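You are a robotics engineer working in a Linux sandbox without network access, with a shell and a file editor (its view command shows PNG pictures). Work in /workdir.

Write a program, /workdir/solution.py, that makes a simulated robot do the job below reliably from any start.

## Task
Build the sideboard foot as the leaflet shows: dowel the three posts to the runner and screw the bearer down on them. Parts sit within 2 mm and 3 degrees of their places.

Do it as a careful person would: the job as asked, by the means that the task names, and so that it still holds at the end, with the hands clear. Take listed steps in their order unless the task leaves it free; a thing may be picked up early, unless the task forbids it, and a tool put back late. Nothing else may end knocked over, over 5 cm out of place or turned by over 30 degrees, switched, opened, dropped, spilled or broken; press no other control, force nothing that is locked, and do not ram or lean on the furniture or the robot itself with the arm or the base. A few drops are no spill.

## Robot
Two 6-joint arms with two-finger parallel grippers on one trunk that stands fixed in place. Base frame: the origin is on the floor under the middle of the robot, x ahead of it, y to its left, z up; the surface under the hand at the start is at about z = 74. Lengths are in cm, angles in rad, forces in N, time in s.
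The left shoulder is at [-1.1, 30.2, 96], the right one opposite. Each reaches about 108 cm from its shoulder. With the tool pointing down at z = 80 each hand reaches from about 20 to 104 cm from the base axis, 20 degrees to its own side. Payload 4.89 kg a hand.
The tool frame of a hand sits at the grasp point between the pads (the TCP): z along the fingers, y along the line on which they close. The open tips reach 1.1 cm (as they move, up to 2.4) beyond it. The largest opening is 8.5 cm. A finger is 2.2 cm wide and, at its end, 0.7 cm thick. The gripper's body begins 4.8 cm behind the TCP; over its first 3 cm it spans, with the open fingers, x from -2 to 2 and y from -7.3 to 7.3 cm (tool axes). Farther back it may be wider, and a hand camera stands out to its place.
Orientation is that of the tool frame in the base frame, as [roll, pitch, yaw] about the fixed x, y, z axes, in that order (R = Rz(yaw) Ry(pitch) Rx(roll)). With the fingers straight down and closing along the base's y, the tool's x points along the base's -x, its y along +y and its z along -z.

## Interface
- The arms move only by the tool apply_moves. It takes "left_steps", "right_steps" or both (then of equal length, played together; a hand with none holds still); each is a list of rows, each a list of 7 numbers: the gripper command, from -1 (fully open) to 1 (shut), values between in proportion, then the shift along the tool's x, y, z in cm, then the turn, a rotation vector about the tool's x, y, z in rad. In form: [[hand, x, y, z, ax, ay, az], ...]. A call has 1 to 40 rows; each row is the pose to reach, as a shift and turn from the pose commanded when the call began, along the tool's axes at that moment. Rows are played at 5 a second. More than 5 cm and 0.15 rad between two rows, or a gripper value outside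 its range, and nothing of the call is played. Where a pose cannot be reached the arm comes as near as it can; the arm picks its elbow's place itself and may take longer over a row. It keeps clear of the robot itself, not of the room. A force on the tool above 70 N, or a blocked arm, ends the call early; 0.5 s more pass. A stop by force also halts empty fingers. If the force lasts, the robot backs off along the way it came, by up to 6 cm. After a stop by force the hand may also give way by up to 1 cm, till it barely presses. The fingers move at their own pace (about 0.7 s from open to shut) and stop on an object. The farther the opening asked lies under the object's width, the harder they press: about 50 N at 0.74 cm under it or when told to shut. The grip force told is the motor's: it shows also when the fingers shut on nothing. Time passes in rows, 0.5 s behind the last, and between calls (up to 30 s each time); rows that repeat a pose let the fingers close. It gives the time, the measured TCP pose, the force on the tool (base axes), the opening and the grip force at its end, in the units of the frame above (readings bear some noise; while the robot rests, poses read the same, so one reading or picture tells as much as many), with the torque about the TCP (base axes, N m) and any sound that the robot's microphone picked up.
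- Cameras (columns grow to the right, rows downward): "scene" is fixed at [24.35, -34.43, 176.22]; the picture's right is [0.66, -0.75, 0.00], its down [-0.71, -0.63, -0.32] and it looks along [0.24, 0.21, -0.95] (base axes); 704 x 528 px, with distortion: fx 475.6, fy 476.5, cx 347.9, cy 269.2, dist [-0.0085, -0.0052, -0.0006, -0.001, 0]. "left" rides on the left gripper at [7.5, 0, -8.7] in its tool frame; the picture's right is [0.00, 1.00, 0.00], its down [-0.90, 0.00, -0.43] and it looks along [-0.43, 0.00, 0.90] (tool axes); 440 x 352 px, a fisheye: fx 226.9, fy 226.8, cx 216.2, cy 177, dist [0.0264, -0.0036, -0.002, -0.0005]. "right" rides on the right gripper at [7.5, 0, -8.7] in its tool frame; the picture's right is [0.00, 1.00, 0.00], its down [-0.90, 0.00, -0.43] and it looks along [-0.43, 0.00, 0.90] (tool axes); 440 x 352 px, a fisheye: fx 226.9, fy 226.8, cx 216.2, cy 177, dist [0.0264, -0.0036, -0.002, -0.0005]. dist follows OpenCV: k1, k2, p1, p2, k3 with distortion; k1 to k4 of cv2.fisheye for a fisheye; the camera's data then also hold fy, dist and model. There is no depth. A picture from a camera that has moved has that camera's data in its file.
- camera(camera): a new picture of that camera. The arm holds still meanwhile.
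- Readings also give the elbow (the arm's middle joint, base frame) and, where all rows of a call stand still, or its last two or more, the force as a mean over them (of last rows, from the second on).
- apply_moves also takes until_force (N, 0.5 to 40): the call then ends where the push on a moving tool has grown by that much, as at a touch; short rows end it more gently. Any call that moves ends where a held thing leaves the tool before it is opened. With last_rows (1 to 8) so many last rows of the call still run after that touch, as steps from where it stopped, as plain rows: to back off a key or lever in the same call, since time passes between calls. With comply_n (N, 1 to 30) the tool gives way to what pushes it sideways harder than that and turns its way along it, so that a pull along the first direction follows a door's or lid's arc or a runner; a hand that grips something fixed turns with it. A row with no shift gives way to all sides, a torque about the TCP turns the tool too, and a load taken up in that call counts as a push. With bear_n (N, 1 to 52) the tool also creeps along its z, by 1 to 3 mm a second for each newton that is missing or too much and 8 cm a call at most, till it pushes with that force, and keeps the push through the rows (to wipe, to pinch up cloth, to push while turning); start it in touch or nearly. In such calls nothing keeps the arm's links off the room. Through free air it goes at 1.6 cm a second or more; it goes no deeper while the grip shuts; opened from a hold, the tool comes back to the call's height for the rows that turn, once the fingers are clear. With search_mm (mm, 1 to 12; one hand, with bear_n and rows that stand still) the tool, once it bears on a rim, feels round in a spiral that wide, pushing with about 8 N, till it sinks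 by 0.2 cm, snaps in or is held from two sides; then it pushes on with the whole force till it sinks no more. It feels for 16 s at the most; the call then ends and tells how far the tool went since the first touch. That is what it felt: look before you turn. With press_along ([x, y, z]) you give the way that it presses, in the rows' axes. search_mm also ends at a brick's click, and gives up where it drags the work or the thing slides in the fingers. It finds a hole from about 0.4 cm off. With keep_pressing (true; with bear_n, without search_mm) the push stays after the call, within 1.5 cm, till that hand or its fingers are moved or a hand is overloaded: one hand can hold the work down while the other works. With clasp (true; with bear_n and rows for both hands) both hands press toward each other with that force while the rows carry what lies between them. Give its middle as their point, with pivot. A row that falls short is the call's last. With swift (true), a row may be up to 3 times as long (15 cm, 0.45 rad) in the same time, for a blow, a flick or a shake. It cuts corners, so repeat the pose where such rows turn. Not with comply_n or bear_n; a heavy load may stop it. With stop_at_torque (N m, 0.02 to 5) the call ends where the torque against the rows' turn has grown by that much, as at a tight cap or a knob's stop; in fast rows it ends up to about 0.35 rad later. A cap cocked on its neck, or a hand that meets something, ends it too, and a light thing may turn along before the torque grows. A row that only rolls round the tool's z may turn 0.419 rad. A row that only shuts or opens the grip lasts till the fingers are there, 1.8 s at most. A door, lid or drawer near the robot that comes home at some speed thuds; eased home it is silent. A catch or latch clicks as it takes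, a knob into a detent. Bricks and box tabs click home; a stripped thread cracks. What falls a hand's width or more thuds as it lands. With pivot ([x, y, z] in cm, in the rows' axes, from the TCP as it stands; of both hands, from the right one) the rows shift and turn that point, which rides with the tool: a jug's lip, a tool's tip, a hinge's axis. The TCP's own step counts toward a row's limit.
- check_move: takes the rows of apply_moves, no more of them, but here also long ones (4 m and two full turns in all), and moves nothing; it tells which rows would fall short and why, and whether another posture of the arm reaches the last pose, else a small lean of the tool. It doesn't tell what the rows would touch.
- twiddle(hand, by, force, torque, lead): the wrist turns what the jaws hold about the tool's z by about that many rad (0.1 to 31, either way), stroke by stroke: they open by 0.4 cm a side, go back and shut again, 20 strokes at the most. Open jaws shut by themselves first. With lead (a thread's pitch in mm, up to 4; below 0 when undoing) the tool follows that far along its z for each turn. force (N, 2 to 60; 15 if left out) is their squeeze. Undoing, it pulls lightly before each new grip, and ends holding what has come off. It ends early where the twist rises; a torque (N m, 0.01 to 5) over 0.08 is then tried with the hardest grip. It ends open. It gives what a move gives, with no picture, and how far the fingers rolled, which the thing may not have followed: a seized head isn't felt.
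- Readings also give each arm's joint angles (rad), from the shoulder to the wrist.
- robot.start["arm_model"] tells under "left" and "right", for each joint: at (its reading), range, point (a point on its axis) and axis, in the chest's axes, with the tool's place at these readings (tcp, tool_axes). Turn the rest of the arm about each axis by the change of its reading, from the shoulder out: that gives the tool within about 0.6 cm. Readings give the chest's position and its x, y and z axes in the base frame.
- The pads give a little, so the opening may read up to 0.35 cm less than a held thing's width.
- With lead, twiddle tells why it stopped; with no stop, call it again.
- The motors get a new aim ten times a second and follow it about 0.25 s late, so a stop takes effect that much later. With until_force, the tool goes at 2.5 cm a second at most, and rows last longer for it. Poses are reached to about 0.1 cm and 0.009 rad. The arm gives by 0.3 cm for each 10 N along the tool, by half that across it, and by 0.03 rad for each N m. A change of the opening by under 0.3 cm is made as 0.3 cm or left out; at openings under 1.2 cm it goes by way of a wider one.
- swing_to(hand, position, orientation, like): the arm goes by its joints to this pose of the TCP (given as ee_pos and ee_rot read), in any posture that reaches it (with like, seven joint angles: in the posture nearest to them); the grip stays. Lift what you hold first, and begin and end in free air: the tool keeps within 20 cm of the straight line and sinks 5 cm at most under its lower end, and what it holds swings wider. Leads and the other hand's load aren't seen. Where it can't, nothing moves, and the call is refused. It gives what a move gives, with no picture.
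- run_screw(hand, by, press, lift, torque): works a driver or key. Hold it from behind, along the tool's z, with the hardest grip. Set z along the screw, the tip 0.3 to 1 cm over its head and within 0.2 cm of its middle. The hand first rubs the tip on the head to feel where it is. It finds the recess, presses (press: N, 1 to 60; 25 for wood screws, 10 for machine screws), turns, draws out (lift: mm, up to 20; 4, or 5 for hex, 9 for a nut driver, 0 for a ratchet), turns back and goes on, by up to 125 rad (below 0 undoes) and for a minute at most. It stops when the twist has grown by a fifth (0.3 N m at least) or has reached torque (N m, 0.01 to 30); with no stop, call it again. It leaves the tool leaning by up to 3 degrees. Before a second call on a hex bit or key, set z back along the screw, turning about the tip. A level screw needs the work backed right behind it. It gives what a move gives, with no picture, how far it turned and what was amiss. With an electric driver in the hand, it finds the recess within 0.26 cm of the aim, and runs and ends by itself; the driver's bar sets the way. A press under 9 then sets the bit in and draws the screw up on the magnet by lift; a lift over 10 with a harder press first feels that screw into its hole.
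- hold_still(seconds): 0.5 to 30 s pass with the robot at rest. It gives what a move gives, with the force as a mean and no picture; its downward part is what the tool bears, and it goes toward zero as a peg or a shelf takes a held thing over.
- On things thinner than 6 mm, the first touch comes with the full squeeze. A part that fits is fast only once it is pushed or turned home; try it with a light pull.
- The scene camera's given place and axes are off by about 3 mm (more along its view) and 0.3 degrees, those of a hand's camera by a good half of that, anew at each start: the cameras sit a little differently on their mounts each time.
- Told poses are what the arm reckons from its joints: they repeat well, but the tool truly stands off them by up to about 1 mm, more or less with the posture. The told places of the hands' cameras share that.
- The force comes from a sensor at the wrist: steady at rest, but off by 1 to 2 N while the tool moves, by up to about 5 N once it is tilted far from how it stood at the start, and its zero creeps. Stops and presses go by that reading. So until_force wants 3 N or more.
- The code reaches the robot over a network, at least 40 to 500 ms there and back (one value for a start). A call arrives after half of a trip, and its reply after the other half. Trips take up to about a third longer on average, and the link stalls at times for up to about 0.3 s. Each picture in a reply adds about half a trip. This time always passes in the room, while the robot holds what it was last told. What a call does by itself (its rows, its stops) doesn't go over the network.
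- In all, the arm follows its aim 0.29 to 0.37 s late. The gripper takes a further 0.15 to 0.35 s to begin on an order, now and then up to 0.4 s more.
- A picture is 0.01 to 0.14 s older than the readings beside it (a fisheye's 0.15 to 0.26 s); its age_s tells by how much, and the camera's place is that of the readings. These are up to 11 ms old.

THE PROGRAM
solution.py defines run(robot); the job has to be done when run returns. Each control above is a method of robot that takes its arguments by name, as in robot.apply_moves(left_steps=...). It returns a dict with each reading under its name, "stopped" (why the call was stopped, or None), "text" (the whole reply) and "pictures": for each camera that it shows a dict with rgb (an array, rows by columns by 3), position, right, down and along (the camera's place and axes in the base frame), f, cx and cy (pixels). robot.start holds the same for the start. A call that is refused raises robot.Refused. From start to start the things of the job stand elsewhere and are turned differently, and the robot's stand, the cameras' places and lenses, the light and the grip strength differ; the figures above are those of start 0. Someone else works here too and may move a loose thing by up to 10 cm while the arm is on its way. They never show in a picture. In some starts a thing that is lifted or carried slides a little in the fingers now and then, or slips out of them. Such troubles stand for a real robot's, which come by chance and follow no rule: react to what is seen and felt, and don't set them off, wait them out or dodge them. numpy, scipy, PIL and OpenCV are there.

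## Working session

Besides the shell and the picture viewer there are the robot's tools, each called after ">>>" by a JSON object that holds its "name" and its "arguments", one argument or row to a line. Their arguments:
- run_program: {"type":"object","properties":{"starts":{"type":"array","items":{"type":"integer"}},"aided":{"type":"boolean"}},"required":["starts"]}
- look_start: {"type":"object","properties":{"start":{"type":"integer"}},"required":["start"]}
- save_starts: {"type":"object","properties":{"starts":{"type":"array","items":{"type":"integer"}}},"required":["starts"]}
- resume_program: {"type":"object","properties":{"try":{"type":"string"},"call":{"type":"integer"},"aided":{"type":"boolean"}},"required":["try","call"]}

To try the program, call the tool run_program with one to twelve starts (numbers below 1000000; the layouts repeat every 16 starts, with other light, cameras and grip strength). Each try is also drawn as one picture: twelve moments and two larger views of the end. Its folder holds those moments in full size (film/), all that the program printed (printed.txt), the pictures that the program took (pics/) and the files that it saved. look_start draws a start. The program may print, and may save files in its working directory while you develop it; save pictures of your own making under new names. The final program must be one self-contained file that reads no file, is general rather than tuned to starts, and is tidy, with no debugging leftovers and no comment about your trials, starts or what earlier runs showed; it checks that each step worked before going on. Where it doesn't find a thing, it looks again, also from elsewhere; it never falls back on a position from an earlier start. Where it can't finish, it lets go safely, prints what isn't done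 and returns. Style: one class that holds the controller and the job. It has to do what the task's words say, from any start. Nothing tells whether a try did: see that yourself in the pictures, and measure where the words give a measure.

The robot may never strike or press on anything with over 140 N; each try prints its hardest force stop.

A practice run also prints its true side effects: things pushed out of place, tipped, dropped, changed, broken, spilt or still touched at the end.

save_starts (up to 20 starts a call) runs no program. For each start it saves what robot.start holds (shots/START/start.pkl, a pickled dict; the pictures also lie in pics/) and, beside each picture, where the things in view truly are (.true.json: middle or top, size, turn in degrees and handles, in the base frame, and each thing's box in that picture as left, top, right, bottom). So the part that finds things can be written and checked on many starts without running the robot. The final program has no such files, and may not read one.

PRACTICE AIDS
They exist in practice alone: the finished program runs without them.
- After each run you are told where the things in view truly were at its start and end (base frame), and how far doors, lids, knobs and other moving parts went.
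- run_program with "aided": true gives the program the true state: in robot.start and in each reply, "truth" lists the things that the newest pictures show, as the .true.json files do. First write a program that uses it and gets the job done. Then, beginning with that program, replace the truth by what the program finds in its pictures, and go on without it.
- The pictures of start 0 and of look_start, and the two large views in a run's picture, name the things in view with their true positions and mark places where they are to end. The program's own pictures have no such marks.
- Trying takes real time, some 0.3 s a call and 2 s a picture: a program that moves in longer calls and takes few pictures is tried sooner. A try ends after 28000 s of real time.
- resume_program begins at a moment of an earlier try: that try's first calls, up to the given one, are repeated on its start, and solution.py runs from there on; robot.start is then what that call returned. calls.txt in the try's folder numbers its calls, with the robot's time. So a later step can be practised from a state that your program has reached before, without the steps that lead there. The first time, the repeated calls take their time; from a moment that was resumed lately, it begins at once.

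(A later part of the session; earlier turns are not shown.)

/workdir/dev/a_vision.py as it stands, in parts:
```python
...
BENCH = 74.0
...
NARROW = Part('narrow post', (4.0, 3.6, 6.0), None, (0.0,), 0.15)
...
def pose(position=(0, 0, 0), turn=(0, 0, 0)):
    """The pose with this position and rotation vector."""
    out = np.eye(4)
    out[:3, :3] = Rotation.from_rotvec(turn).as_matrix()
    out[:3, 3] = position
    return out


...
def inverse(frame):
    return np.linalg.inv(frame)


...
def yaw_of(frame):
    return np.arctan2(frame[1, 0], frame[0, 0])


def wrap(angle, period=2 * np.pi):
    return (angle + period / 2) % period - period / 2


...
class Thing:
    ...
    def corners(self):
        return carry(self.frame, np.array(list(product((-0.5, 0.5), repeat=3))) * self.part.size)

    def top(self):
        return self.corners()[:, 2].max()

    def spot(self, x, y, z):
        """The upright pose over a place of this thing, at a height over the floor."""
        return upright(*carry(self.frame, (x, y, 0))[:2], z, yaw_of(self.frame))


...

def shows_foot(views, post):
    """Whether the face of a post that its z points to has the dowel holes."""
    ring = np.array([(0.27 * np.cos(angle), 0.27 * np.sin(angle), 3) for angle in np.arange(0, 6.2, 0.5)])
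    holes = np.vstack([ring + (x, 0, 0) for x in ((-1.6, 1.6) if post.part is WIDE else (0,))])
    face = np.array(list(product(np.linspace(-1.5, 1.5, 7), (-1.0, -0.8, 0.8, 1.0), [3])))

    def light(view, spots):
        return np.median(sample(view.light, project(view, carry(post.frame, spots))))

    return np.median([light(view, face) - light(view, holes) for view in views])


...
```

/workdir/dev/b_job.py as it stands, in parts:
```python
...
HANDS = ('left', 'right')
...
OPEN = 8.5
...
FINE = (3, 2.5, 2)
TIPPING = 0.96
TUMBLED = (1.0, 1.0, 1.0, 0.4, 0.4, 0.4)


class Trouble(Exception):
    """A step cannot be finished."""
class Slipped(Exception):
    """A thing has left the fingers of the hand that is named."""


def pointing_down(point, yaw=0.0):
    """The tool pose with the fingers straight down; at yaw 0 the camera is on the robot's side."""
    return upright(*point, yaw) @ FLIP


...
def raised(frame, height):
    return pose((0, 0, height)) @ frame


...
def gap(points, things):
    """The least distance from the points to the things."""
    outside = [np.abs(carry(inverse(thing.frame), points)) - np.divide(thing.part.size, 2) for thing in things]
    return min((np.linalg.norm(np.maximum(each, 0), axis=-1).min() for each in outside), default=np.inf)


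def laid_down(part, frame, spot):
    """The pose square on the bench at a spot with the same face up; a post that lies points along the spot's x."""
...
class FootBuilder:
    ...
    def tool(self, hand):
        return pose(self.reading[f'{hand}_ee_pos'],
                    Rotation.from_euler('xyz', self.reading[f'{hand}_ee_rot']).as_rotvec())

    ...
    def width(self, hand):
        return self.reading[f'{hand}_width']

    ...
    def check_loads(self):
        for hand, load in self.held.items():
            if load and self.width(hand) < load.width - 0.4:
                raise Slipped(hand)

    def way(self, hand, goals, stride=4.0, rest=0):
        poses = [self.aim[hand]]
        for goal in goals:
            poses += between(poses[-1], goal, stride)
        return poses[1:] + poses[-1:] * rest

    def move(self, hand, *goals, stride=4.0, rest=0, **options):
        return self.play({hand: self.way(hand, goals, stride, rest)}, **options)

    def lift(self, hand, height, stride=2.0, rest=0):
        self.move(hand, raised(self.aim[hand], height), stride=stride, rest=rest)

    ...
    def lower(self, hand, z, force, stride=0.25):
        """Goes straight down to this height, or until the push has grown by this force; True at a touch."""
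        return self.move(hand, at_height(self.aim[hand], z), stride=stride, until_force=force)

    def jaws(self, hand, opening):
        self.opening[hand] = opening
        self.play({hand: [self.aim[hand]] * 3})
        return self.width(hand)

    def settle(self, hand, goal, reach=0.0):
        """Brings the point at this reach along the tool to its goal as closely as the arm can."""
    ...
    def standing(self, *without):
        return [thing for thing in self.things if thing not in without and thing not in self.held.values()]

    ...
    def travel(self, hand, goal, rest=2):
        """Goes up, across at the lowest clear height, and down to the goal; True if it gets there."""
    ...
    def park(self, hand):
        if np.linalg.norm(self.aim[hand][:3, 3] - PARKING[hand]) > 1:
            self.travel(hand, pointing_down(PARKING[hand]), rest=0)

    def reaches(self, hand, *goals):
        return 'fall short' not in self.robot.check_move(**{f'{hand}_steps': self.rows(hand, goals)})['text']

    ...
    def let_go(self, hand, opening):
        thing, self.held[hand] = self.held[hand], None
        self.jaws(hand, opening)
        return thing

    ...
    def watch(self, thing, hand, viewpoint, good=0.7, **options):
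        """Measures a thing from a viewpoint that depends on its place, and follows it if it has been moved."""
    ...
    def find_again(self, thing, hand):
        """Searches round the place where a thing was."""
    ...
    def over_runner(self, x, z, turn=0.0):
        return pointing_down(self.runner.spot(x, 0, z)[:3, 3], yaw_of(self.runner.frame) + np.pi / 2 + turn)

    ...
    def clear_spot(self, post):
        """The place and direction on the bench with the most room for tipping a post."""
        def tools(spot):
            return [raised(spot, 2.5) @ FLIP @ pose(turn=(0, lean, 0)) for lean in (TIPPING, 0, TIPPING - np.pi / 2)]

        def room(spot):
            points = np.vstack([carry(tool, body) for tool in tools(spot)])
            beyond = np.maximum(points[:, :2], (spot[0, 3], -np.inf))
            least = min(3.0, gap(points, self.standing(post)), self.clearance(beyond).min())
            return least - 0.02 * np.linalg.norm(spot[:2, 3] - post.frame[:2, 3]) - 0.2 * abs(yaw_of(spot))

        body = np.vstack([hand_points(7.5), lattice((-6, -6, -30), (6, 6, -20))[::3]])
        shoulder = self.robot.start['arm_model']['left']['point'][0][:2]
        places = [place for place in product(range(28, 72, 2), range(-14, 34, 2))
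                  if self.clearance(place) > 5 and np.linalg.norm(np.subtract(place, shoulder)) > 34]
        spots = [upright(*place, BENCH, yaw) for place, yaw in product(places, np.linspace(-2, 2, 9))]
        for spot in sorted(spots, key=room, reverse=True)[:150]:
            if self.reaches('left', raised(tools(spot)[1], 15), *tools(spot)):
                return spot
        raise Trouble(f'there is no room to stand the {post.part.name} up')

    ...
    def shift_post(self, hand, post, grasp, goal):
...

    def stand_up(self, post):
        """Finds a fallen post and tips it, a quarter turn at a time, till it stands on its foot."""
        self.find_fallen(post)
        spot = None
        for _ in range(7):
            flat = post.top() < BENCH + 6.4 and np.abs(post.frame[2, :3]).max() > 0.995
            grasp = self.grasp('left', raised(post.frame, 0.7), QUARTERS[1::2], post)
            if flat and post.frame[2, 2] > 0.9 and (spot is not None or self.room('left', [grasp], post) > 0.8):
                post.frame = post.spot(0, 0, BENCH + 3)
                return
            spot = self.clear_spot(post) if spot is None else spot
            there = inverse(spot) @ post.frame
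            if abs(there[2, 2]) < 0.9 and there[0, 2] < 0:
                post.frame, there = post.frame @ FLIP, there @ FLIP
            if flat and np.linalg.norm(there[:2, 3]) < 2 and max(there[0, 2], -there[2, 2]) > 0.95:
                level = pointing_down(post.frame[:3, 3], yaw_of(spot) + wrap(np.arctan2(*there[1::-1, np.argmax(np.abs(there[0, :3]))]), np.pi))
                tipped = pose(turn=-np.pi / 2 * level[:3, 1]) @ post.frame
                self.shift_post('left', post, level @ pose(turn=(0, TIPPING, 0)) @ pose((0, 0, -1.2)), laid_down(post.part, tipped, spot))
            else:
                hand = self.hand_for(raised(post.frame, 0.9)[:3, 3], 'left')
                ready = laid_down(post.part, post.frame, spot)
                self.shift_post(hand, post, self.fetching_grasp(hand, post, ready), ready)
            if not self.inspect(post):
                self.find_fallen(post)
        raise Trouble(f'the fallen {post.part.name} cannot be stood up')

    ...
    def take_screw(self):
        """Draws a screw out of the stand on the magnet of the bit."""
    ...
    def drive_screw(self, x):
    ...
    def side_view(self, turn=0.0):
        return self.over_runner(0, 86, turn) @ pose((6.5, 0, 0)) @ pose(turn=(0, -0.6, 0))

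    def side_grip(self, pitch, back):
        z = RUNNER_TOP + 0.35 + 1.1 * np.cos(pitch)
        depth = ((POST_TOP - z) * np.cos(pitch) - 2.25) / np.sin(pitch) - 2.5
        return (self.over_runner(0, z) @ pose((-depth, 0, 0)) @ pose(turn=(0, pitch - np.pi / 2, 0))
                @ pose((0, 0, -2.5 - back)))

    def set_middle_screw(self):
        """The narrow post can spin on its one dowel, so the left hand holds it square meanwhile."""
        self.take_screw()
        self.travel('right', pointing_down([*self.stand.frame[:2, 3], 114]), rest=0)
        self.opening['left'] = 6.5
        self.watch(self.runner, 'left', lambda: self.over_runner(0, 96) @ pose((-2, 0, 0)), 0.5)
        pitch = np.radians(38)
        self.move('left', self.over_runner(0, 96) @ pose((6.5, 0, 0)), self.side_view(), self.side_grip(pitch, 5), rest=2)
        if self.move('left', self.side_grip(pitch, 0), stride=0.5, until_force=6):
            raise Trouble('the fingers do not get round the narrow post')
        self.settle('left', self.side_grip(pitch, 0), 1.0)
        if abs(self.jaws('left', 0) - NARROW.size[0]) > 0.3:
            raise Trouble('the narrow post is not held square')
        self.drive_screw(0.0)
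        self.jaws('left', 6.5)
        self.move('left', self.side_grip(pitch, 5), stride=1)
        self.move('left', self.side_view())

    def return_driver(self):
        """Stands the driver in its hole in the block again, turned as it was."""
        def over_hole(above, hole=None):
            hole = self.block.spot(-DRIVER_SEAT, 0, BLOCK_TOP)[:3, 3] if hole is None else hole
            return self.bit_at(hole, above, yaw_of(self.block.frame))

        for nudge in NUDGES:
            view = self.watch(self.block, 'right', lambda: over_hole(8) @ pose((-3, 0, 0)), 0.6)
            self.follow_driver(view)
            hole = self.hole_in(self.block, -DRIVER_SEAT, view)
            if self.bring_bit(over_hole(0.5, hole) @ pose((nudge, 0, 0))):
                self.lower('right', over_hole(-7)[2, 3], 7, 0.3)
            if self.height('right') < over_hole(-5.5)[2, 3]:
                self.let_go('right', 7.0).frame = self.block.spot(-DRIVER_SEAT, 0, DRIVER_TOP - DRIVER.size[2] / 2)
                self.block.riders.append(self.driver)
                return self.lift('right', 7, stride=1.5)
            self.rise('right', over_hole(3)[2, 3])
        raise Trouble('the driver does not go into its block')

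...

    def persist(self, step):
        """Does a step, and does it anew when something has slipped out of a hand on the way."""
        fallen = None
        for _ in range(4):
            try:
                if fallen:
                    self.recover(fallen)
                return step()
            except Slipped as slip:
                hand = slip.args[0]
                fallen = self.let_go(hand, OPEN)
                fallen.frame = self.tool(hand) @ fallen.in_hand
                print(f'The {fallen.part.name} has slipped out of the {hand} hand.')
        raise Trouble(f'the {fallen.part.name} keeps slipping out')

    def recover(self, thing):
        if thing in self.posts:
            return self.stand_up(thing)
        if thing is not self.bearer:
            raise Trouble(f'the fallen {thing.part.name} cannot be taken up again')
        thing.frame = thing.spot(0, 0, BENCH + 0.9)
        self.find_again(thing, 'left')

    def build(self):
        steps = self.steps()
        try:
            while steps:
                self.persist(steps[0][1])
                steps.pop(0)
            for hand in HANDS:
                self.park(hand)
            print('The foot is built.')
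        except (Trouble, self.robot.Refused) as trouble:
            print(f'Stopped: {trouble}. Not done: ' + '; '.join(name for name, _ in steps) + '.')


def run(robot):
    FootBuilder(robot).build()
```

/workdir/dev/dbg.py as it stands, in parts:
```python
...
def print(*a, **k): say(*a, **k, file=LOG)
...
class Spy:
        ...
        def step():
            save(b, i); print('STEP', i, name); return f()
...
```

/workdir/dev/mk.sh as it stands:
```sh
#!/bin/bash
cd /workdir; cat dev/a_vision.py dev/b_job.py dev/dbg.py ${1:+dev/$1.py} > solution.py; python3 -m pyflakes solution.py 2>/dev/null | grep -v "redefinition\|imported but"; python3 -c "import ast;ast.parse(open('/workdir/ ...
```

```bash
cd /workdir; python3 - <<'EOF'
p='dev/a_vision.py'; s=open(p).read()
s=s.replace('''def shows_foot(views, post):
    """Whether the face of a post that its z points to has the dowel holes."""''','''def foot_darkness(views, post):
    """How dark the end of a post that its z points to is where the foot has its dowel holes."""''')
open(p,'w').write(s)
p='dev/dbg.py'; s=open(p).read()
s=s.replace('shows_foot','foot_darkness'); open(p,'w').write(s)
p='dev/b_job.py'; s=open(p).read()
s=s.replace('shows_foot','foot_darkness')
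s=s.replace("""                  if self.clearance(place) > 5 and np.linalg.norm(np.subtract(place, shoulder)) > 34]
""","""                  if min(self.clearance(place), gap([(*place, BENCH + 1)], self.standing(post))) > 5
                  and np.linalg.norm(np.subtract(place, shoulder)) > 34]
""")
s=s.replace("""            flat = post.top() < BENCH + 6.4 and np.abs(post.frame[2, :3]).max() > 0.995
""","""            flat = post.corners()[:, 2].min() < BENCH + 0.4 and np.abs(post.frame[2, :3]).max() > 0.995
""")
s=s.replace("""                level = pointing_down(post.frame[:3, 3], yaw_of(spot) + wrap(np.arctan2(*there[1::-1, np.argmax(np.abs(there[0, :3]))]), np.pi))
                tipped = pose(turn=-np.pi / 2 * level[:3, 1]) @ post.frame
                self.shift_post('left', post, level @ pose(turn=(0, TIPPING, 0)) @ pose((0, 0, -1.2)), laid_down(post.part, tipped, spot))
""","""                self.tip_post(post, spot)
""")
s=s.replace('''    def stand_up(self, post):
''','''    def tip_post(self, post, spot):
        """Gives a post that rests at a spot a quarter turn about the spot's y."""
        axes = (inverse(spot) @ post.frame)[:2, :3]
        ahead, aside = axes[:, np.argmax(np.abs(axes[0]))]
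        level = pointing_down(post.frame[:3, 3], yaw_of(spot) + np.arctan(aside / ahead))
        tipped = pose(turn=-np.pi / 2 * level[:3, 1]) @ post.frame
        grasp = level @ pose(turn=(0, TIPPING, 0)) @ pose((0, 0, -1.2))
        self.shift_post('left', post, grasp, laid_down(post.part, tipped, spot))

    def stand_up(self, post):
''')
old=s[s.index("    def set_middle_screw(self):"):s.index("    def return_driver(self):")]
new='''    def set_middle_screw(self):
        """The narrow post can spin on its one dowel, so the left hand holds it square meanwhile."""
        self.take_screw()
        self.travel('right', pointing_down([*self.stand.frame[:2, 3], 114]), rest=0)
        self.opening['left'] = 6.5
        self.watch(self.runner, 'left', lambda: self.over_runner(0, 96) @ pose((-2, 0, 0)), 0.5)
        self.move('left', self.over_runner(0, 96) @ pose((6.5, 0, 0)), self.side_view(), rest=1)
        pitches = (pitch for pitch in SIDE_PITCHES if self.reaches('left', self.side_grip(pitch, 5), self.side_grip(pitch, 0)))
        pitch = next(pitches, SIDE_PITCHES[0])
        self.move('left', self.side_grip(pitch, 5), rest=2)
        try:
            if self.move('left', self.side_grip(pitch, 0), stride=0.5, until_force=6):
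                raise Trouble('the fingers do not get round the narrow post')
            self.settle('left', self.side_grip(pitch, 0), 1.0)
            if abs(self.jaws('left', 0) - NARROW.size[0]) > 0.3:
                raise Trouble('the narrow post is not held square')
            self.drive_screw(0.0)
        finally:
            self.jaws('left', 6.5)
            self.move('left', self.side_grip(pitch, 5), stride=1)
            self.move('left', self.side_view())

'''
s=s.replace(old,new)
s=s.replace("TIPPING = 0.96\n","TIPPING = 0.96\nSIDE_PITCHES = np.radians([38, 44, 50])\n")
s=s.replace("""        for hand, load in self.held.items():
            if load and self.width(hand) < load.width - 0.4:
                raise Slipped(hand)
""","""        for hand, load in self.held.items():
            if load and self.width(hand) < load.width - 0.4:
                self.held[hand], load.frame = None, self.tool(hand) @ load.in_hand
                self.jaws(hand, OPEN)
                raise Slipped(load)
""")
s=s.replace('''    """A thing has left the fingers of the hand that is named."""''','''    """The thing that is named has left the fingers."""''')
old=s[s.index("    def persist(self, step):"):s.index("def run(robot):")]
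new='''    def persist(self, step):
        """Does a step, and does it anew when something has slipped out of a hand on the way."""
        fallen = None
        for _ in range(7):
            try:
                if fallen:
                    self.recover(fallen)
                return step()
            except Slipped as slip:
                fallen = slip.args[0]
                print(f'The {fallen.part.name} has slipped out of the fingers.')
        raise Trouble(f'the {fallen.part.name} keeps slipping out')

    def recover(self, thing):
        if thing in self.posts:
            return self.stand_up(thing)
        if thing is not self.bearer:
            raise Trouble(f'the fallen {thing.part.name} cannot be taken up again')
        thing.frame = thing.spot(0, 0, BENCH + 0.9)
        self.find_again(thing, 'left')

    def put_back(self, hand):
        """Sets what the hand holds down where it was taken from."""
        load = self.held[hand]
        if load is self.driver:
            return self.return_driver()
        goal = load.frame @ inverse(load.in_hand)
        self.lift(hand, 4)
        self.travel(hand, raised(goal, 6))
        self.lower(hand, goal[2, 3] - 0.3, 5)
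        self.let_go(hand, min(OPEN, load.width + 1.8))
        self.lift(hand, 6)

    def clear_hands(self):
        for hand in HANDS:
            try:
                if self.held[hand]:
                    self.put_back(hand)
                self.park(hand)
            except (Trouble, Slipped, self.robot.Refused):
                print(f'The {hand} hand could not be cleared properly.')

    def build(self):
        steps = self.steps()
        try:
            while steps:
                self.persist(steps[0][1])
                steps.pop(0)
            print('The foot is built.')
        except (Trouble, self.robot.Refused) as trouble:
            print(f'Stopped: {trouble}. Not done: ' + '; '.join(name for name, _ in steps) + '.')
        self.clear_hands()


'''
s=s.replace(old,new)
open(p,'w').write(s)
EOF
bash dev/mk.sh; tail -5 solution.py
```

```text
    try: b.build()
    except Exception: print('CRASH', traceback.format_exc())
    for h in HANDS: b.robot.camera(camera=h)
    b.robot.camera(camera='scene')
def run(robot): finish(begin(robot))
```

>>> {"name": "run_program", "arguments": {
  "starts": [138,139,140,141,142,143,144,145,146,147,148,149],
  "aided": true
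}}

```text
start 138: the program ran to its end; ended at 1454 s after 445 calls; force stops 0; side effects: none; picture: runs/032_start138/film.png
truly, at the start (base frame, cm): foot runner middle [47.8, -1.4, 75.3], turned -91.0 degrees; wide post middle [36.8, 26.7, 77.0], turned 151.0 degrees; narrow post middle [50.4, 25.3, 77.0], turned 122.0 degrees; wide post middle [59.4, 12.4, 77.0], turned 148.0 degrees; foot bearer middle [33.4, 0.6, 74.9], turned -114.0 degrees; wooden dowel middle [37.2, -21.0, 77.8], turned -91.0 degrees; wooden dowel middle [37.2, -24.0, 77.8], turned -91.0 degrees; wood screw middle [37.2, -27.0, 76.6], turned -91.0 degrees; wooden dowel middle [37.1, -30.0, 77.8], turned -91.0 degrees; wood screw middle [40.2, -21.0, 76.6], turned -91.0 degrees; wooden dowel middle [40.2, -24.0, 77.8], turned -91.0 degrees; wooden dowel middle [40.1, -27.0, 77.8], turned -91.0 degrees; wood screw middle [40.2, -30.0, 76.6], turned -91.0 degrees; cross screwdriver middle [62.6, -35.7, 84.1], turned -95.0 degrees; electric cross screwdriver middle [63.2, -27.4, 89.9], turned -95.0 degrees; way bar (green end pushed in: it drives in; red: o middle [62.8, -27.3, 84.8], slid to 0.5 (shut -0.5, open 0.5)
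truly, at the end (base frame, cm): foot runner middle [47.7, -1.3, 75.3], turned -91.0 degrees; wide post middle [47.4, -13.8, 79.6], turned 117.0 degrees; narrow post middle [47.7, -1.3, 79.6], turned 28.0 degrees; wide post middle [48.0, 11.2, 79.6], turned 126.0 degrees; foot bearer middle [47.7, -1.3, 83.5], turned -91.0 degrees; wood screw middle [47.4, -13.8, 82.2], turned 24.0 degrees; striped model door middle [47.3, 47.5, 79.5], turned -90.0 degrees; wide back panel middle [50.8, 47.5, 79.5], turned -90.0 degrees; striped model door middle [43.8, 47.5, 79.5], turned -90.0 degrees; narrow back panel middle [54.3, 47.5, 79.5], turned -90.0 degrees; narrow back panel middle [57.8, 47.5, 79.5], turned -90.0 degrees; wide back panel middle [61.3, 47.5, 79.5], turned -90.0 degrees; cross screwdriver middle [62.5, -35.7, 84.1], turned -95.0 degrees; panel holder middle [52.5, 47.5, 75.5], turned -90.0 degrees; electric cross screwdriver middle [63.3, -27.2, 89.9], turned -95.0 degrees; model drawer middle [50.0, 59.8, 75.9], turned -90.0 degrees
truly, parts that move: way bar (green end pushed in: it drives in; red: o slides from -5 (shut) to 5 (open) mm: 5 at the start, 5 to 5 on the way, 5 at the end; electric cross screwdriver shaft turns from 0 (shut) to 360 (open) degrees: -0 at the start, -23010.5 to -0 on the way, -23010.5 at the end

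start 139: the program ran to its end; ended at 519 s after 304 calls; force stops 0; side effects: none; picture: runs/032_start139/film.png
truly, at the start (base frame, cm): foot runner middle [43.6, -7.1, 75.3], turned -89.0 degrees; wide post middle [28.9, 25.5, 77.0], turned -156.0 degrees; narrow post middle [47.4, 24.4, 77.0], turned 137.0 degrees; wide post middle [54.8, 14.4, 77.0], turned 164.0 degrees; foot bearer middle [27.5, -6.0, 74.9], turned -90.0 degrees; wooden dowel middle [30.9, -33.4, 77.8], turned -63.0 degrees; wooden dowel middle [32.3, -36.1, 77.8], turned -63.0 degrees; wood screw middle [33.7, -38.8, 76.6], turned -63.0 degrees; wooden dowel middle [34.9, -41.5, 77.8], turned -63.0 degrees; wood screw middle [33.7, -32.1, 76.6], turned -63.0 degrees; wooden dowel middle [34.9, -34.8, 77.8], turned -63.0 degrees; wooden dowel middle [36.3, -37.4, 77.8], turned -63.0 degrees; wood screw middle [37.7, -40.1, 76.6], turned -63.0 degrees; cross screwdriver middle [57.7, -38.6, 84.1], turned -90.0 degrees; electric cross screwdriver middle [57.6, -30.2, 89.9], turned -90.0 degrees; way bar (green end pushed in: it drives in; red: o middle [57.1, -30.2, 84.8], slid to 0.5 (shut -0.5, open 0.5)
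truly, at the end (base frame, cm): foot runner middle [43.4, -7.1, 75.3], turned -90.0 degrees; wide post middle [43.4, -19.6, 79.6], turned -120.0 degrees; narrow post middle [43.4, -7.1, 79.6], turned -105.0 degrees; wide post middle [43.4, 5.4, 79.6], turned 166.0 degrees; striped model door middle [47.2, 47.5, 79.5], turned -90.0 degrees; wide back panel middle [50.7, 47.5, 79.5], turned -90.0 degrees; striped model door middle [43.7, 47.5, 79.5], turned -90.0 degrees; cross screwdriver middle [57.7, -38.6, 84.1], turned -90.0 degrees; narrow back panel middle [54.2, 47.5, 79.5], turned -90.0 degrees; narrow back panel middle [57.7, 47.5, 79.5], turned -90.0 degrees; electric cross screwdriver middle [57.6, -30.2, 89.9], turned -90.0 degrees; wide back panel middle [61.2, 47.5, 79.5], turned -90.0 degrees; panel holder middle [52.5, 47.5, 75.5], turned -90.0 degrees; way bar (green end pushed in: it drives in; red: o middle [57.1, -30.2, 84.8], slid to 0.5 (shut -0.5, open 0.5); model drawer middle [50.0, 59.8, 75.9], turned -90.0 degrees; tool block middle [57.7, -34.5, 77.5], turned -90.0 degrees
truly, parts that move: way bar (green end pushed in: it drives in; red: o slides from -5 (shut) to 5 (open) mm: 5 at the start, 5 to 5 on the way, 5 at the end; electric cross screwdriver shaft turns from 0 (shut) to 360 (open) degrees: -0 at the start, -0 to -0 on the way, -0 at the end

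start 140: the program ran to its end; ended at 64 s after 42 calls; force stops 0; side effects: none; picture: runs/032_start140/film.png
truly, at the start (base frame, cm): foot runner middle [56.1, -17.6, 75.3], turned -100.0 degrees; wide post middle [46.5, 15.3, 77.0], turned -177.0 degrees; narrow post middle [54.4, 18.5, 77.0], turned 138.0 degrees; wide post middle [62.3, 11.7, 77.0], turned 175.0 degrees; foot bearer middle [41.4, -10.1, 74.9], turned -74.0 degrees; wooden dowel middle [44.9, -43.2, 77.8], turned -122.0 degrees; wooden dowel middle [43.3, -45.8, 77.8], turned -122.0 degrees; wood screw middle [41.7, -48.4, 76.6], turned -122.0 degrees; wooden dowel middle [40.1, -50.9, 77.8], turned -122.0 degrees; wooden dowel middle [45.8, -47.4, 77.8], turned -122.0 degrees; wooden dowel middle [44.2, -49.9, 77.8], turned -122.0 degrees; screw stand middle [43.7, -47.8, 75.9], turned -122.0 degrees; cross screwdriver middle [70.5, -46.7, 84.1], turned -85.0 degrees; electric cross screwdriver middle [69.6, -38.4, 89.9], turned -85.0 degrees; foot leaflet middle [82.4, -1.4, 87.3], turned -87.0 degrees; way bar (green end pushed in: it drives in; red: o middle [69.1, -38.4, 84.8], slid to 0.5 (shut -0.5, open 0.5)
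truly, at the end (base frame, cm): foot runner middle [56.1, -17.6, 75.3], turned -100.0 degrees; wide post middle [46.5, 15.3, 77.0], turned -177.0 degrees; narrow post middle [54.4, 18.5, 77.0], turned 138.0 degrees; wide post middle [62.3, 11.7, 77.0], turned 175.0 degrees; foot bearer middle [41.4, -10.1, 74.9], turned -74.0 degrees; wooden dowel middle [43.3, -45.8, 77.8], turned -122.0 degrees; wooden dowel middle [40.1, -50.9, 77.8], turned -122.0 degrees; wooden dowel middle [45.8, -47.4, 77.8], turned -122.0 degrees; striped model door middle [53.8, 37.5, 79.5], turned -90.0 degrees; striped model door middle [57.3, 37.5, 79.5], turned -90.0 degrees; electric cross screwdriver middle [69.6, -38.4, 89.9], turned -85.0 degrees; wide back panel middle [60.8, 37.5, 79.5], turned -90.0 degrees; cross screwdriver middle [70.5, -46.7, 84.1], turned -85.0 degrees; narrow back panel middle [64.3, 37.5, 79.5], turned -90.0 degrees; way bar (green end pushed in: it drives in; red: o middle [69.1, -38.4, 84.8], slid to 0.5 (shut -0.5, open 0.5); narrow back panel middle [67.8, 37.5, 79.5], turned -90.0 degrees
truly, parts that move: way bar (green end pushed in: it drives in; red: o slides from -5 (shut) to 5 (open) mm: 5 at the start, 5 to 5 on the way, 5 at the end; electric cross screwdriver shaft turns from 0 (shut) to 360 (open) degrees: -0 at the start, -0 to -0 on the way, -0 at the end

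start 141: the program ran to its end; ended at 1690 s after 459 calls; force stops 0; side effects: none; picture: runs/032_start141/film.png
truly, at the start (base frame, cm): foot runner middle [54.6, -14.4, 75.3], turned -72.0 degrees; wide post middle [40.3, 16.0, 77.0], turned 179.0 degrees; narrow post middle [47.9, 14.4, 77.0], turned 131.0 degrees; wide post middle [70.2, 13.4, 77.0], turned 154.0 degrees; foot bearer middle [38.9, -9.7, 74.9], turned -80.0 degrees; wooden dowel middle [32.7, -36.3, 77.8], turned -94.0 degrees; wooden dowel middle [32.5, -39.3, 77.8], turned -94.0 degrees; wood screw middle [32.3, -42.3, 76.6], turned -94.0 degrees; wooden dowel middle [32.0, -45.2, 77.8], turned -94.0 degrees; wood screw middle [35.7, -36.5, 76.6], turned -94.0 degrees; wooden dowel middle [35.4, -39.4, 77.8], turned -94.0 degrees; wooden dowel middle [35.2, -42.4, 77.8], turned -94.0 degrees; wood screw middle [35.1, -45.4, 76.6], turned -94.0 degrees; electric cross screwdriver middle [55.7, -42.8, 89.9], turned -65.0 degrees; way bar (green end pushed in: it drives in; red: o middle [55.3, -43.0, 84.8], slid to 0.5 (shut -0.5, open 0.5); cross screwdriver middle [59.3, -50.4, 84.1], turned -65.0 degrees
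truly, at the end (base frame, cm): foot runner middle [54.3, -14.5, 75.3], turned -71.0 degrees; wide post middle [50.3, -2.7, 79.6], turned 161.0 degrees; narrow post middle [54.3, -14.5, 79.6], turned -4.0 degrees; wide post middle [58.3, -26.4, 79.6], turned 44.0 degrees; foot bearer middle [54.3, -14.5, 83.5], turned -71.0 degrees; electric cross screwdriver middle [55.6, -42.7, 89.9], turned -65.0 degrees; cross screwdriver middle [59.4, -50.6, 84.1], turned -65.0 degrees; way bar (green end pushed in: it drives in; red: o middle [55.2, -43.0, 84.8], slid to 0.5 (shut -0.5, open 0.5); striped model door middle [48.7, 37.5, 79.5], turned -90.0 degrees; striped model door middle [52.2, 37.5, 79.5], turned -90.0 degrees; wide back panel middle [55.7, 37.5, 79.5], turned -90.0 degrees; narrow back panel middle [59.2, 37.5, 79.5], turned -90.0 degrees; narrow back panel middle [62.7, 37.5, 79.5], turned -90.0 degrees; electric cross screwdriver shaft middle [55.8, -42.9, 79.5], turned to -30997.4 degrees (shut 0.0, open 360.0); panel holder middle [57.5, 37.5, 75.5], turned -90.0 degrees; wide back panel middle [66.2, 37.5, 79.5], turned -90.0 degrees
truly, parts that move: way bar (green end pushed in: it drives in; red: o slides from -5 (shut) to 5 (open) mm: 5 at the start, 5 to 5 on the way, 5 at the end; electric cross screwdriver shaft turns from 0 (shut) to 360 (open) degrees: -0 at the start, -30997.4 to -0 on the way, -30997.4 at the end

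start 142: the program ran to its end; ended at 1065 s after 386 calls; force stops 0; side effects: none; picture: runs/032_start142/film.png
truly, at the start (base frame, cm): foot runner middle [44.9, -7.3, 75.3], turned -87.0 degrees; wide post middle [33.3, 26.1, 77.0], turned 147.0 degrees; narrow post middle [42.2, 17.1, 77.0], turned 136.0 degrees; wide post middle [57.2, 16.0, 77.0], turned 142.0 degrees; foot bearer middle [35.0, -11.4, 74.9], turned -93.0 degrees; wooden dowel middle [28.8, -34.3, 77.8], turned -67.0 degrees; wooden dowel middle [30.0, -37.1, 77.8], turned -67.0 degrees; wood screw middle [31.2, -39.8, 76.6], turned -67.0 degrees; wooden dowel middle [32.4, -42.6, 77.8], turned -67.0 degrees; wood screw middle [31.6, -33.1, 76.6], turned -67.0 degrees; wooden dowel middle [32.7, -35.9, 77.8], turned -67.0 degrees; wooden dowel middle [33.9, -38.6, 77.8], turned -67.0 degrees; wood screw middle [35.2, -41.4, 76.6], turned -67.0 degrees; cross screwdriver middle [55.8, -43.0, 84.1], turned -104.0 degrees; electric cross screwdriver middle [57.7, -34.9, 89.9], turned -104.0 degrees; way bar (green end pushed in: it drives in; red: o middle [57.3, -34.8, 84.8], slid to 0.5 (shut -0.5, open 0.5)
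truly, at the end (base frame, cm): foot runner middle [44.7, -7.5, 75.3], turned -86.0 degrees; wide post middle [45.6, -20.0, 79.6], turned 71.0 degrees; narrow post middle [44.7, -7.5, 79.6], turned 65.0 degrees; wide post middle [43.8, 5.0, 79.6], turned 127.0 degrees; foot bearer middle [44.7, -7.5, 83.5], turned -86.0 degrees; cross screwdriver middle [55.7, -43.0, 84.1], turned -104.0 degrees; electric cross screwdriver middle [58.0, -34.9, 89.9], turned -104.0 degrees; striped model door middle [47.2, 47.5, 79.5], turned -90.0 degrees; wide back panel middle [50.7, 47.5, 79.5], turned -90.0 degrees; striped model door middle [43.7, 47.5, 79.5], turned -90.0 degrees; narrow back panel middle [54.2, 47.5, 79.5], turned -90.0 degrees; narrow back panel middle [57.7, 47.5, 79.5], turned -90.0 degrees; wide back panel middle [61.2, 47.5, 79.5], turned -90.0 degrees; way bar (green end pushed in: it drives in; red: o middle [57.4, -34.8, 84.9], slid to 0.5 (shut -0.5, open 0.5); panel holder middle [52.5, 47.5, 75.5], turned -90.0 degrees; tool block middle [56.8, -39.0, 77.5], turned -104.0 degrees
truly, parts that move: way bar (green end pushed in: it drives in; red: o slides from -5 (shut) to 5 (open) mm: 5 at the start, 5 to 5 on the way, 5 at the end; electric cross screwdriver shaft turns from 0 (shut) to 360 (open) degrees: -0 at the start, -24474.4 to 0.2 on the way, -24474.4 at the end

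start 143: the program ran to its end; ended at 1000 s after 397 calls; force stops 1, the hardest at 70 N; side effects: none; picture: runs/032_start143/film.png
truly, at the start (base frame, cm): foot runner middle [50.9, -6.4, 75.3], turned -92.0 degrees; wide post middle [36.6, 23.7, 77.0], turned -170.0 degrees; narrow post middle [53.4, 26.3, 77.0], turned 168.0 degrees; wide post middle [59.9, 17.5, 77.0], turned 153.0 degrees; foot bearer middle [32.3, -4.8, 74.9], turned -108.0 degrees; wooden dowel middle [32.3, -27.3, 77.8], turned -74.0 degrees; wooden dowel middle [33.1, -30.2, 77.8], turned -74.0 degrees; wood screw middle [34.0, -33.1, 76.6], turned -74.0 degrees; wooden dowel middle [34.8, -35.9, 77.8], turned -74.0 degrees; wood screw middle [35.2, -26.4, 76.6], turned -74.0 degrees; wooden dowel middle [36.0, -29.3, 77.8], turned -74.0 degrees; wooden dowel middle [36.9, -32.2, 77.8], turned -74.0 degrees; wood screw middle [37.7, -35.1, 76.6], turned -74.0 degrees; electric cross screwdriver middle [54.2, -35.1, 89.9], turned -80.0 degrees; cross screwdriver middle [55.8, -43.3, 84.1], turned -80.0 degrees; way bar (green end pushed in: it drives in; red: o middle [53.7, -35.2, 84.8], slid to 0.5 (shut -0.5, open 0.5)
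truly, at the end (base frame, cm): foot runner middle [50.8, -6.6, 75.3], turned -91.0 degrees; wide post middle [50.5, -19.1, 79.6], turned 16.0 degrees; narrow post middle [50.8, -6.6, 79.6], turned -140.0 degrees; wide post middle [51.1, 5.9, 79.6], turned 97.0 degrees; foot bearer middle [50.8, -6.6, 83.5], turned -91.0 degrees; cross screwdriver middle [55.7, -43.3, 84.1], turned -80.0 degrees; electric cross screwdriver middle [54.4, -34.8, 89.9], turned -80.0 degrees; striped model door middle [47.2, 47.5, 79.5], turned -90.0 degrees; wide back panel middle [50.7, 47.5, 79.5], turned -90.0 degrees; striped model door middle [43.7, 47.5, 79.5], turned -90.0 degrees; narrow back panel middle [54.2, 47.5, 79.5], turned -90.0 degrees; narrow back panel middle [57.7, 47.5, 79.5], turned -90.0 degrees; wide back panel middle [61.2, 47.5, 79.5], turned -90.0 degrees; way bar (green end pushed in: it drives in; red: o middle [53.8, -35.0, 84.9], slid to 0.5 (shut -0.5, open 0.5); panel holder middle [52.5, 47.5, 75.5], turned -90.0 degrees; electric cross screwdriver shaft middle [54.3, -35.1, 79.5], turned to -14906.1 degrees (shut 0.0, open 360.0)
truly, parts that move: way bar (green end pushed in: it drives in; red: o slides from -5 (shut) to 5 (open) mm: 5 at the start, 5 to 5 on the way, 5 at the end; electric cross screwdriver shaft turns from 0 (shut) to 360 (open) degrees: -0 at the start, -14906.1 to 0.2 on the way, -14906.1 at the end

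start 144: the program ran to its end; ended at 1088 s after 437 calls; force stops 0; side effects: none; picture: runs/032_start144/film.png
truly, at the start (base frame, cm): foot runner middle [54.1, -9.4, 75.3], turned -82.0 degrees; wide post middle [39.3, 14.7, 77.0], turned -159.0 degrees; narrow post middle [60.5, 13.6, 77.0], turned 122.0 degrees; wide post middle [70.4, 13.9, 77.0], turned -167.0 degrees; foot bearer middle [40.1, -17.4, 74.9], turned -81.0 degrees; wooden dowel middle [45.6, -37.5, 77.8], turned -99.0 degrees; wooden dowel middle [45.2, -40.4, 77.8], turned -99.0 degrees; wood screw middle [44.7, -43.4, 76.6], turned -99.0 degrees; wooden dowel middle [44.1, -46.3, 77.8], turned -99.0 degrees; wood screw middle [48.6, -38.0, 76.6], turned -99.0 degrees; wooden dowel middle [48.1, -40.9, 77.8], turned -99.0 degrees; wooden dowel middle [47.6, -43.9, 77.8], turned -99.0 degrees; wood screw middle [47.2, -46.8, 76.6], turned -99.0 degrees; electric cross screwdriver middle [70.0, -26.8, 89.9], turned -115.0 degrees; way bar (green end pushed in: it drives in; red: o middle [69.6, -26.6, 84.8], slid to 0.5 (shut -0.5, open 0.5); cross screwdriver middle [66.6, -34.5, 84.1], turned -115.0 degrees
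truly, at the end (base frame, cm): foot runner middle [53.9, -9.7, 75.3], turned -81.0 degrees; wide post middle [51.9, 2.6, 79.6], turned 160.0 degrees; narrow post middle [53.9, -9.7, 79.6], turned 6.0 degrees; wide post middle [55.8, -22.1, 79.6], turned -79.0 degrees; foot bearer middle [53.9, -9.7, 83.5], turned -81.0 degrees; striped model door middle [53.7, 42.5, 79.5], turned -90.0 degrees; striped model door middle [57.2, 42.5, 79.5], turned -90.0 degrees; wide back panel middle [60.7, 42.5, 79.5], turned -90.0 degrees; narrow back panel middle [64.2, 42.5, 79.5], turned -90.0 degrees; cross screwdriver middle [66.5, -34.4, 84.1], turned -115.0 degrees; narrow back panel middle [67.7, 42.5, 79.5], turned -90.0 degrees; panel holder middle [62.5, 42.5, 75.5], turned -90.0 degrees; wide back panel middle [71.2, 42.5, 79.5], turned -90.0 degrees; model drawer middle [60.0, 54.8, 75.9], turned -90.0 degrees; screw stand middle [46.4, -42.3, 75.9], turned -99.0 degrees; bottom board middle [47.0, 60.5, 74.6], turned 90.0 degrees
truly, parts that move: way bar (green end pushed in: it drives in; red: o slides from -5 (shut) to 5 (open) mm: 5 at the start, 5 to 5 on the way, 5 at the end; electric cross screwdriver shaft turns from 0 (shut) to 360 (open) degrees: -0 at the start, -19523.3 to -0 on the way, -19523.3 at the end

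start 145: the program ran to its end; ended at 915 s after 370 calls; force stops 0; side effects: none; picture: runs/032_start145/film.png
truly, at the start (base frame, cm): foot runner middle [52.6, -7.9, 75.3], turned -74.0 degrees; wide post middle [51.7, 26.5, 77.0], turned 177.0 degrees; narrow post middle [38.1, 18.8, 77.0], turned 166.0 degrees; wide post middle [59.7, 20.8, 77.0], turned -172.0 degrees; foot bearer middle [39.7, -5.2, 74.9], turned -93.0 degrees; wooden dowel middle [34.3, -30.1, 77.8], turned -97.0 degrees; wooden dowel middle [33.9, -33.1, 77.8], turned -97.0 degrees; wood screw middle [33.6, -36.1, 76.6], turned -97.0 degrees; wooden dowel middle [33.2, -39.0, 77.8], turned -97.0 degrees; wood screw middle [37.3, -30.5, 76.6], turned -97.0 degrees; wooden dowel middle [36.9, -33.4, 77.8], turned -97.0 degrees; wooden dowel middle [36.5, -36.4, 77.8], turned -97.0 degrees; wood screw middle [36.2, -39.4, 76.6], turned -97.0 degrees; cross screwdriver middle [53.3, -44.2, 84.1], turned -127.0 degrees; electric cross screwdriver middle [58.3, -37.5, 89.9], turned -127.0 degrees; foot leaflet middle [83.6, -6.6, 87.3], turned -94.0 degrees
truly, at the end (base frame, cm): foot runner middle [52.5, -8.2, 75.3], turned -74.0 degrees; wide post middle [56.0, -20.2, 79.6], turned 39.0 degrees; narrow post middle [52.5, -8.2, 79.6], turned 153.0 degrees; wide post middle [49.0, 3.8, 79.6], turned 134.0 degrees; foot bearer middle [52.5, -8.2, 83.5], turned -74.0 degrees; wood screw middle [49.0, 3.8, 82.2], turned -109.0 degrees; wood screw middle [56.0, -20.2, 82.2], turned -165.0 degrees; wood screw middle [52.5, -8.2, 82.2], turned -180.0 degrees; cross screwdriver middle [53.3, -44.2, 84.1], turned -127.0 degrees; electric cross screwdriver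 middle [58.2, -37.4, 89.9], turned -127.0 degrees; striped model door middle [48.7, 42.5, 79.5], turned -90.0 degrees; striped model door middle [52.2, 42.5, 79.5], turned -90.0 degrees; wide back panel middle [55.7, 42.5, 79.5], turned -90.0 degrees; narrow back panel middle [59.2, 42.5, 79.5], turned -90.0 degrees; way bar (green end pushed in: it drives in; red: o middle [57.9, -37.1, 84.8], slid to 0.5 (shut -0.5, open 0.5); narrow back panel middle [62.7, 42.5, 79.5], turned -90.0 degrees
truly, parts that move: way bar (green end pushed in: it drives in; red: o slides from -5 (shut) to 5 (open) mm: 5 at the start, 5 to 5 on the way, 5 at the end; electric cross screwdriver shaft turns from 0 (shut) to 360 (open) degrees: -0 at the start, -15394.8 to -0 on the way, -15394.8 at the end

start 146: the program ran to its end; ended at 802 s after 377 calls; force stops 0; side effects: foot drivers power is still touched; picture: runs/032_start146/film.png
truly, at the start (base frame, cm): foot runner middle [54.4, -9.3, 75.3], turned -78.0 degrees; wide post middle [42.5, 16.7, 77.0], turned 173.0 degrees; narrow post middle [36.2, 13.7, 77.0], turned 161.0 degrees; wide post middle [57.2, 14.2, 77.0], turned 144.0 degrees; foot bearer middle [41.0, -8.0, 74.9], turned -79.0 degrees; wooden dowel middle [40.4, -34.2, 77.8], turned -126.0 degrees; wooden dowel middle [38.7, -36.7, 77.8], turned -126.0 degrees; wood screw middle [36.9, -39.1, 76.6], turned -126.0 degrees; wooden dowel middle [35.1, -41.5, 77.8], turned -126.0 degrees; wood screw middle [42.9, -36.0, 76.6], turned -126.0 degrees; wooden dowel middle [41.1, -38.4, 77.8], turned -126.0 degrees; wooden dowel middle [39.3, -40.9, 77.8], turned -126.0 degrees; wood screw middle [37.6, -43.3, 76.6], turned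 -126.0 degrees; cross screwdriver middle [57.4, -43.4, 84.1], turned -124.0 degrees; electric cross screwdriver middle [62.0, -36.4, 89.9], turned -124.0 degrees; way bar (green end pushed in: it drives in; red: o middle [61.6, -36.2, 84.8], slid to 0.5 (shut -0.5, open 0.5)
truly, at the end (base frame, cm): foot runner middle [54.5, -9.2, 75.3], turned -78.0 degrees; wide post middle [57.0, -21.4, 79.6], turned -78.0 degrees; narrow post middle [54.5, -9.2, 79.6], turned -110.0 degrees; wide post middle [51.9, 3.1, 79.6], turned -80.0 degrees; foot bearer middle [54.5, -9.2, 83.5], turned -78.0 degrees; wood screw middle [36.9, -39.1, 76.6], turned -126.0 degrees; wood screw middle [37.6, -43.3, 76.6], turned -126.0 degrees; electric cross screwdriver middle [62.2, -35.9, 99.4], turned -123.0 degrees; way bar (green end pushed in: it drives in; red: o middle [61.7, -35.9, 94.3], slid to 0.5 (shut -0.5, open 0.5); electric cross screwdriver shaft middle [62.0, -36.3, 89.0], turned to -5502.1 degrees (shut 0.0, open 360.0); cross screwdriver middle [57.2, -43.6, 84.1], turned -124.0 degrees; tool block middle [59.6, -40.0, 77.5], turned -124.0 degrees; striped model door middle [48.7, 42.5, 79.5], turned -90.0 degrees; striped model door middle [52.2, 42.5, 79.5], turned -90.0 degrees; wide back panel middle [55.7, 42.5, 79.5], turned -90.0 degrees; narrow back panel middle [59.2, 42.5, 79.5], turned -90.0 degrees
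truly, parts that move: way bar (green end pushed in: it drives in; red: o slides from -5 (shut) to 5 (open) mm: 5 at the start, 5 to 5 on the way, 5 at the end; electric cross screwdriver shaft turns from 0 (shut) to 360 (open) degrees: -0 at the start, -5502.1 to 0.4 on the way, -5502.1 at the end

start 147: the program ran to its end; ended at 993 s after 406 calls; force stops 0; side effects: none; picture: runs/032_start147/film.png
truly, at the start (base frame, cm): foot runner middle [43.1, -3.6, 75.3], turned -92.0 degrees; wide post middle [33.5, 26.8, 77.0], turned 158.0 degrees; narrow post middle [53.0, 19.1, 77.0], turned 120.0 degrees; wide post middle [52.3, 28.2, 77.0], turned 158.0 degrees; foot bearer middle [31.3, -10.3, 74.9], turned -78.0 degrees; wooden dowel middle [32.3, -31.8, 77.8], turned -72.0 degrees; wooden dowel middle [33.2, -34.7, 77.8], turned -72.0 degrees; wood screw middle [34.2, -37.5, 76.6], turned -72.0 degrees; wooden dowel middle [35.1, -40.4, 77.8], turned -72.0 degrees; wood screw middle [35.1, -30.9, 76.6], turned -72.0 degrees; wooden dowel middle [36.0, -33.7, 77.8], turned -72.0 degrees; wooden dowel middle [37.0, -36.6, 77.8], turned -72.0 degrees; wood screw middle [38.0, -39.4, 76.6], turned -72.0 degrees; electric cross screwdriver middle [48.0, -36.9, 89.9], turned -83.0 degrees; cross screwdriver middle [49.2, -45.2, 84.1], turned -83.0 degrees; way bar (green end pushed in: it drives in; red: o middle [47.5, -36.9, 84.8], slid to 0.5 (shut -0.5, open 0.5)
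truly, at the end (base frame, cm): foot runner middle [42.6, -3.6, 75.3], turned -92.0 degrees; wide post middle [43.0, 8.8, 79.6], turned -97.0 degrees; narrow post middle [42.6, -3.6, 79.6], turned 140.0 degrees; wide post middle [42.2, -16.1, 79.6], turned -32.0 degrees; foot bearer middle [42.6, -3.7, 83.5], turned -92.0 degrees; wood screw middle [41.1, 9.3, 84.6], turned -146.0 degrees; cross screwdriver middle [49.2, -45.2, 84.1], turned -82.0 degrees; electric cross screwdriver middle [48.0, -36.7, 89.9], turned -82.0 degrees; striped model door middle [47.2, 47.5, 79.5], turned -90.0 degrees; wide back panel middle [50.7, 47.5, 79.5], turned -90.0 degrees; striped model door middle [43.7, 47.5, 79.5], turned -90.0 degrees; narrow back panel middle [54.2, 47.5, 79.5], turned -90.0 degrees; narrow back panel middle [57.7, 47.5, 79.5], turned -90.0 degrees; way bar (green end pushed in: it drives in; red: o middle [47.5, -36.8, 84.8], slid to 0.5 (shut -0.5, open 0.5); wide back panel middle [61.2, 47.5, 79.5], turned -90.0 degrees; panel holder middle [52.5, 47.5, 75.5], turned -90.0 degrees
truly, parts that move: way bar (green end pushed in: it drives in; red: o slides from -5 (shut) to 5 (open) mm: 5 at the start, 5 to 5 on the way, 5 at the end; electric cross screwdriver shaft turns from 0 (shut) to 360 (open) degrees: -0 at the start, -15744.1 to 0.1 on the way, -15743.9 at the end

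start 148: the program ran to its end; ended at 642 s after 395 calls; force stops 0; side effects: foot bearer on the floor; picture: runs/032_start148/film.png
truly, at the start (base frame, cm): foot runner middle [46.2, -6.7, 75.3], turned -103.0 degrees; wide post middle [40.2, 26.0, 77.0], turned 147.0 degrees; narrow post middle [30.0, 14.4, 77.0], turned 133.0 degrees; wide post middle [62.8, 15.2, 77.0], turned 167.0 degrees; foot bearer middle [27.5, -17.3, 74.9], turned -92.0 degrees; wooden dowel middle [39.5, -32.5, 77.8], turned -62.0 degrees; wooden dowel middle [40.9, -35.2, 77.8], turned -62.0 degrees; wooden dowel middle [43.7, -40.5, 77.8], turned -62.0 degrees; wood screw middle [42.2, -31.1, 76.6], turned -62.0 degrees; wooden dowel middle [43.6, -33.8, 77.8], turned -62.0 degrees; wooden dowel middle [45.0, -36.4, 77.8], turned -62.0 degrees; electric cross screwdriver middle [62.5, -25.4, 89.9], turned -101.0 degrees; cross screwdriver middle [61.1, -33.7, 84.1], turned -101.0 degrees; way bar (green end pushed in: it drives in; red: o middle [62.1, -25.4, 84.8], slid to 0.5 (shut -0.5, open 0.5); screw stand middle [42.9, -35.8, 75.9], turned -62.0 degrees; electric cross screwdriver shaft middle [62.6, -25.5, 79.5], turned to -0.0 degrees (shut 0.0, open 360.0)
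truly, at the end (base frame, cm): foot runner middle [46.4, -6.8, 75.3], turned -103.0 degrees; wide post middle [43.7, -19.0, 79.6], turned -109.0 degrees; narrow post middle [46.4, -6.8, 79.6], turned -178.0 degrees; wide post middle [49.1, 5.4, 79.6], turned 154.0 degrees; wood screw middle [42.2, -31.1, 76.6], turned -62.0 degrees; striped model door middle [47.2, 42.5, 79.5], turned -90.0 degrees; wide back panel middle [50.7, 42.5, 79.5], turned -90.0 degrees; striped model door middle [43.7, 42.5, 79.5], turned -90.0 degrees; narrow back panel middle [54.2, 42.5, 79.5], turned -90.0 degrees; narrow back panel middle [57.7, 42.5, 79.5], turned -90.0 degrees; wide back panel middle [61.2, 42.5, 79.5], turned -90.0 degrees; panel holder middle [52.5, 42.5, 75.5], turned -90.0 degrees; cross screwdriver middle [61.1, -33.7, 84.1], turned -101.0 degrees; model drawer middle [50.0, 54.8, 75.9], turned -90.0 degrees; electric cross screwdriver middle [62.5, -25.4, 89.9], turned -101.0 degrees; way bar (green end pushed in: it drives in; red: o middle [62.1, -25.4, 84.8], slid to 0.5 (shut -0.5, open 0.5)
truly, parts that move: way bar (green end pushed in: it drives in; red: o slides from -5 (shut) to 5 (open) mm: 5 at the start, 5 to 5 on the way, 5 at the end; electric cross screwdriver shaft turns from 0 (shut) to 360 (open) degrees: -0 at the start, -0 to -0 on the way, -0 at the end

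start 149: the program ran to its end; ended at 1118 s after 410 calls; force stops 0; side effects: none; picture: runs/032_start149/film.png
truly, at the start (base frame, cm): foot runner middle [49.8, -6.0, 75.3], turned -94.0 degrees; wide post middle [42.8, 24.5, 77.0], turned 179.0 degrees; narrow post middle [56.9, 23.7, 77.0], turned -178.0 degrees; wide post middle [67.6, 11.7, 77.0], turned 158.0 degrees; foot bearer middle [37.3, -2.6, 74.9], turned -79.0 degrees; wooden dowel middle [33.8, -32.1, 77.8], turned -85.0 degrees; wooden dowel middle [34.1, -35.1, 77.8], turned -85.0 degrees; wood screw middle [34.4, -38.1, 76.6], turned -85.0 degrees; wooden dowel middle [34.6, -41.1, 77.8], turned -85.0 degrees; wood screw middle [36.9, -31.9, 76.6], turned -85.0 degrees; wooden dowel middle [37.1, -34.9, 77.8], turned -85.0 degrees; wooden dowel middle [37.3, -37.8, 77.8], turned -85.0 degrees; wood screw middle [37.6, -40.8, 76.6], turned -85.0 degrees; cross screwdriver middle [50.3, -44.4, 84.1], turned -114.0 degrees; electric cross screwdriver middle [53.7, -36.7, 89.9], turned -114.0 degrees; way bar (green end pushed in: it drives in; red: o middle [53.3, -36.5, 84.8], slid to 0.5 (shut -0.5, open 0.5)
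truly, at the end (base frame, cm): foot runner middle [49.7, -6.0, 75.3], turned -94.0 degrees; wide post middle [48.8, -18.5, 79.6], turned -23.0 degrees; narrow post middle [49.7, -6.0, 79.6], turned 94.0 degrees; wide post middle [50.6, 6.5, 79.6], turned 125.0 degrees; foot bearer middle [49.7, -6.0, 83.5], turned -94.0 degrees; electric cross screwdriver middle [53.7, -36.6, 89.9], turned -113.0 degrees; cross screwdriver middle [50.1, -44.3, 84.1], turned -113.0 degrees; striped model door middle [48.7, 42.5, 79.5], turned -90.0 degrees; striped model door middle [52.2, 42.5, 79.5], turned -90.0 degrees; wide back panel middle [55.7, 42.5, 79.5], turned -90.0 degrees; narrow back panel middle [59.2, 42.5, 79.5], turned -90.0 degrees; way bar (green end pushed in: it drives in; red: o middle [53.2, -36.5, 84.9], slid to 0.5 (shut -0.5, open 0.5); narrow back panel middle [62.7, 42.5, 79.5], turned -90.0 degrees; panel holder middle [57.5, 42.5, 75.5], turned -90.0 degrees; wide back panel middle [66.2, 42.5, 79.5], turned -90.0 degrees; model drawer middle [55.0, 54.8, 75.9], turned -90.0 degrees
truly, parts that move: way bar (green end pushed in: it drives in; red: o slides from -5 (shut) to 5 (open) mm: 5 at the start, 5 to 5 on the way, 5 at the end; electric cross screwdriver shaft turns from 0 (shut) to 360 (open) degrees: -0 at the start, -16922.9 to -0 on the way, -16922.9 at the end
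```

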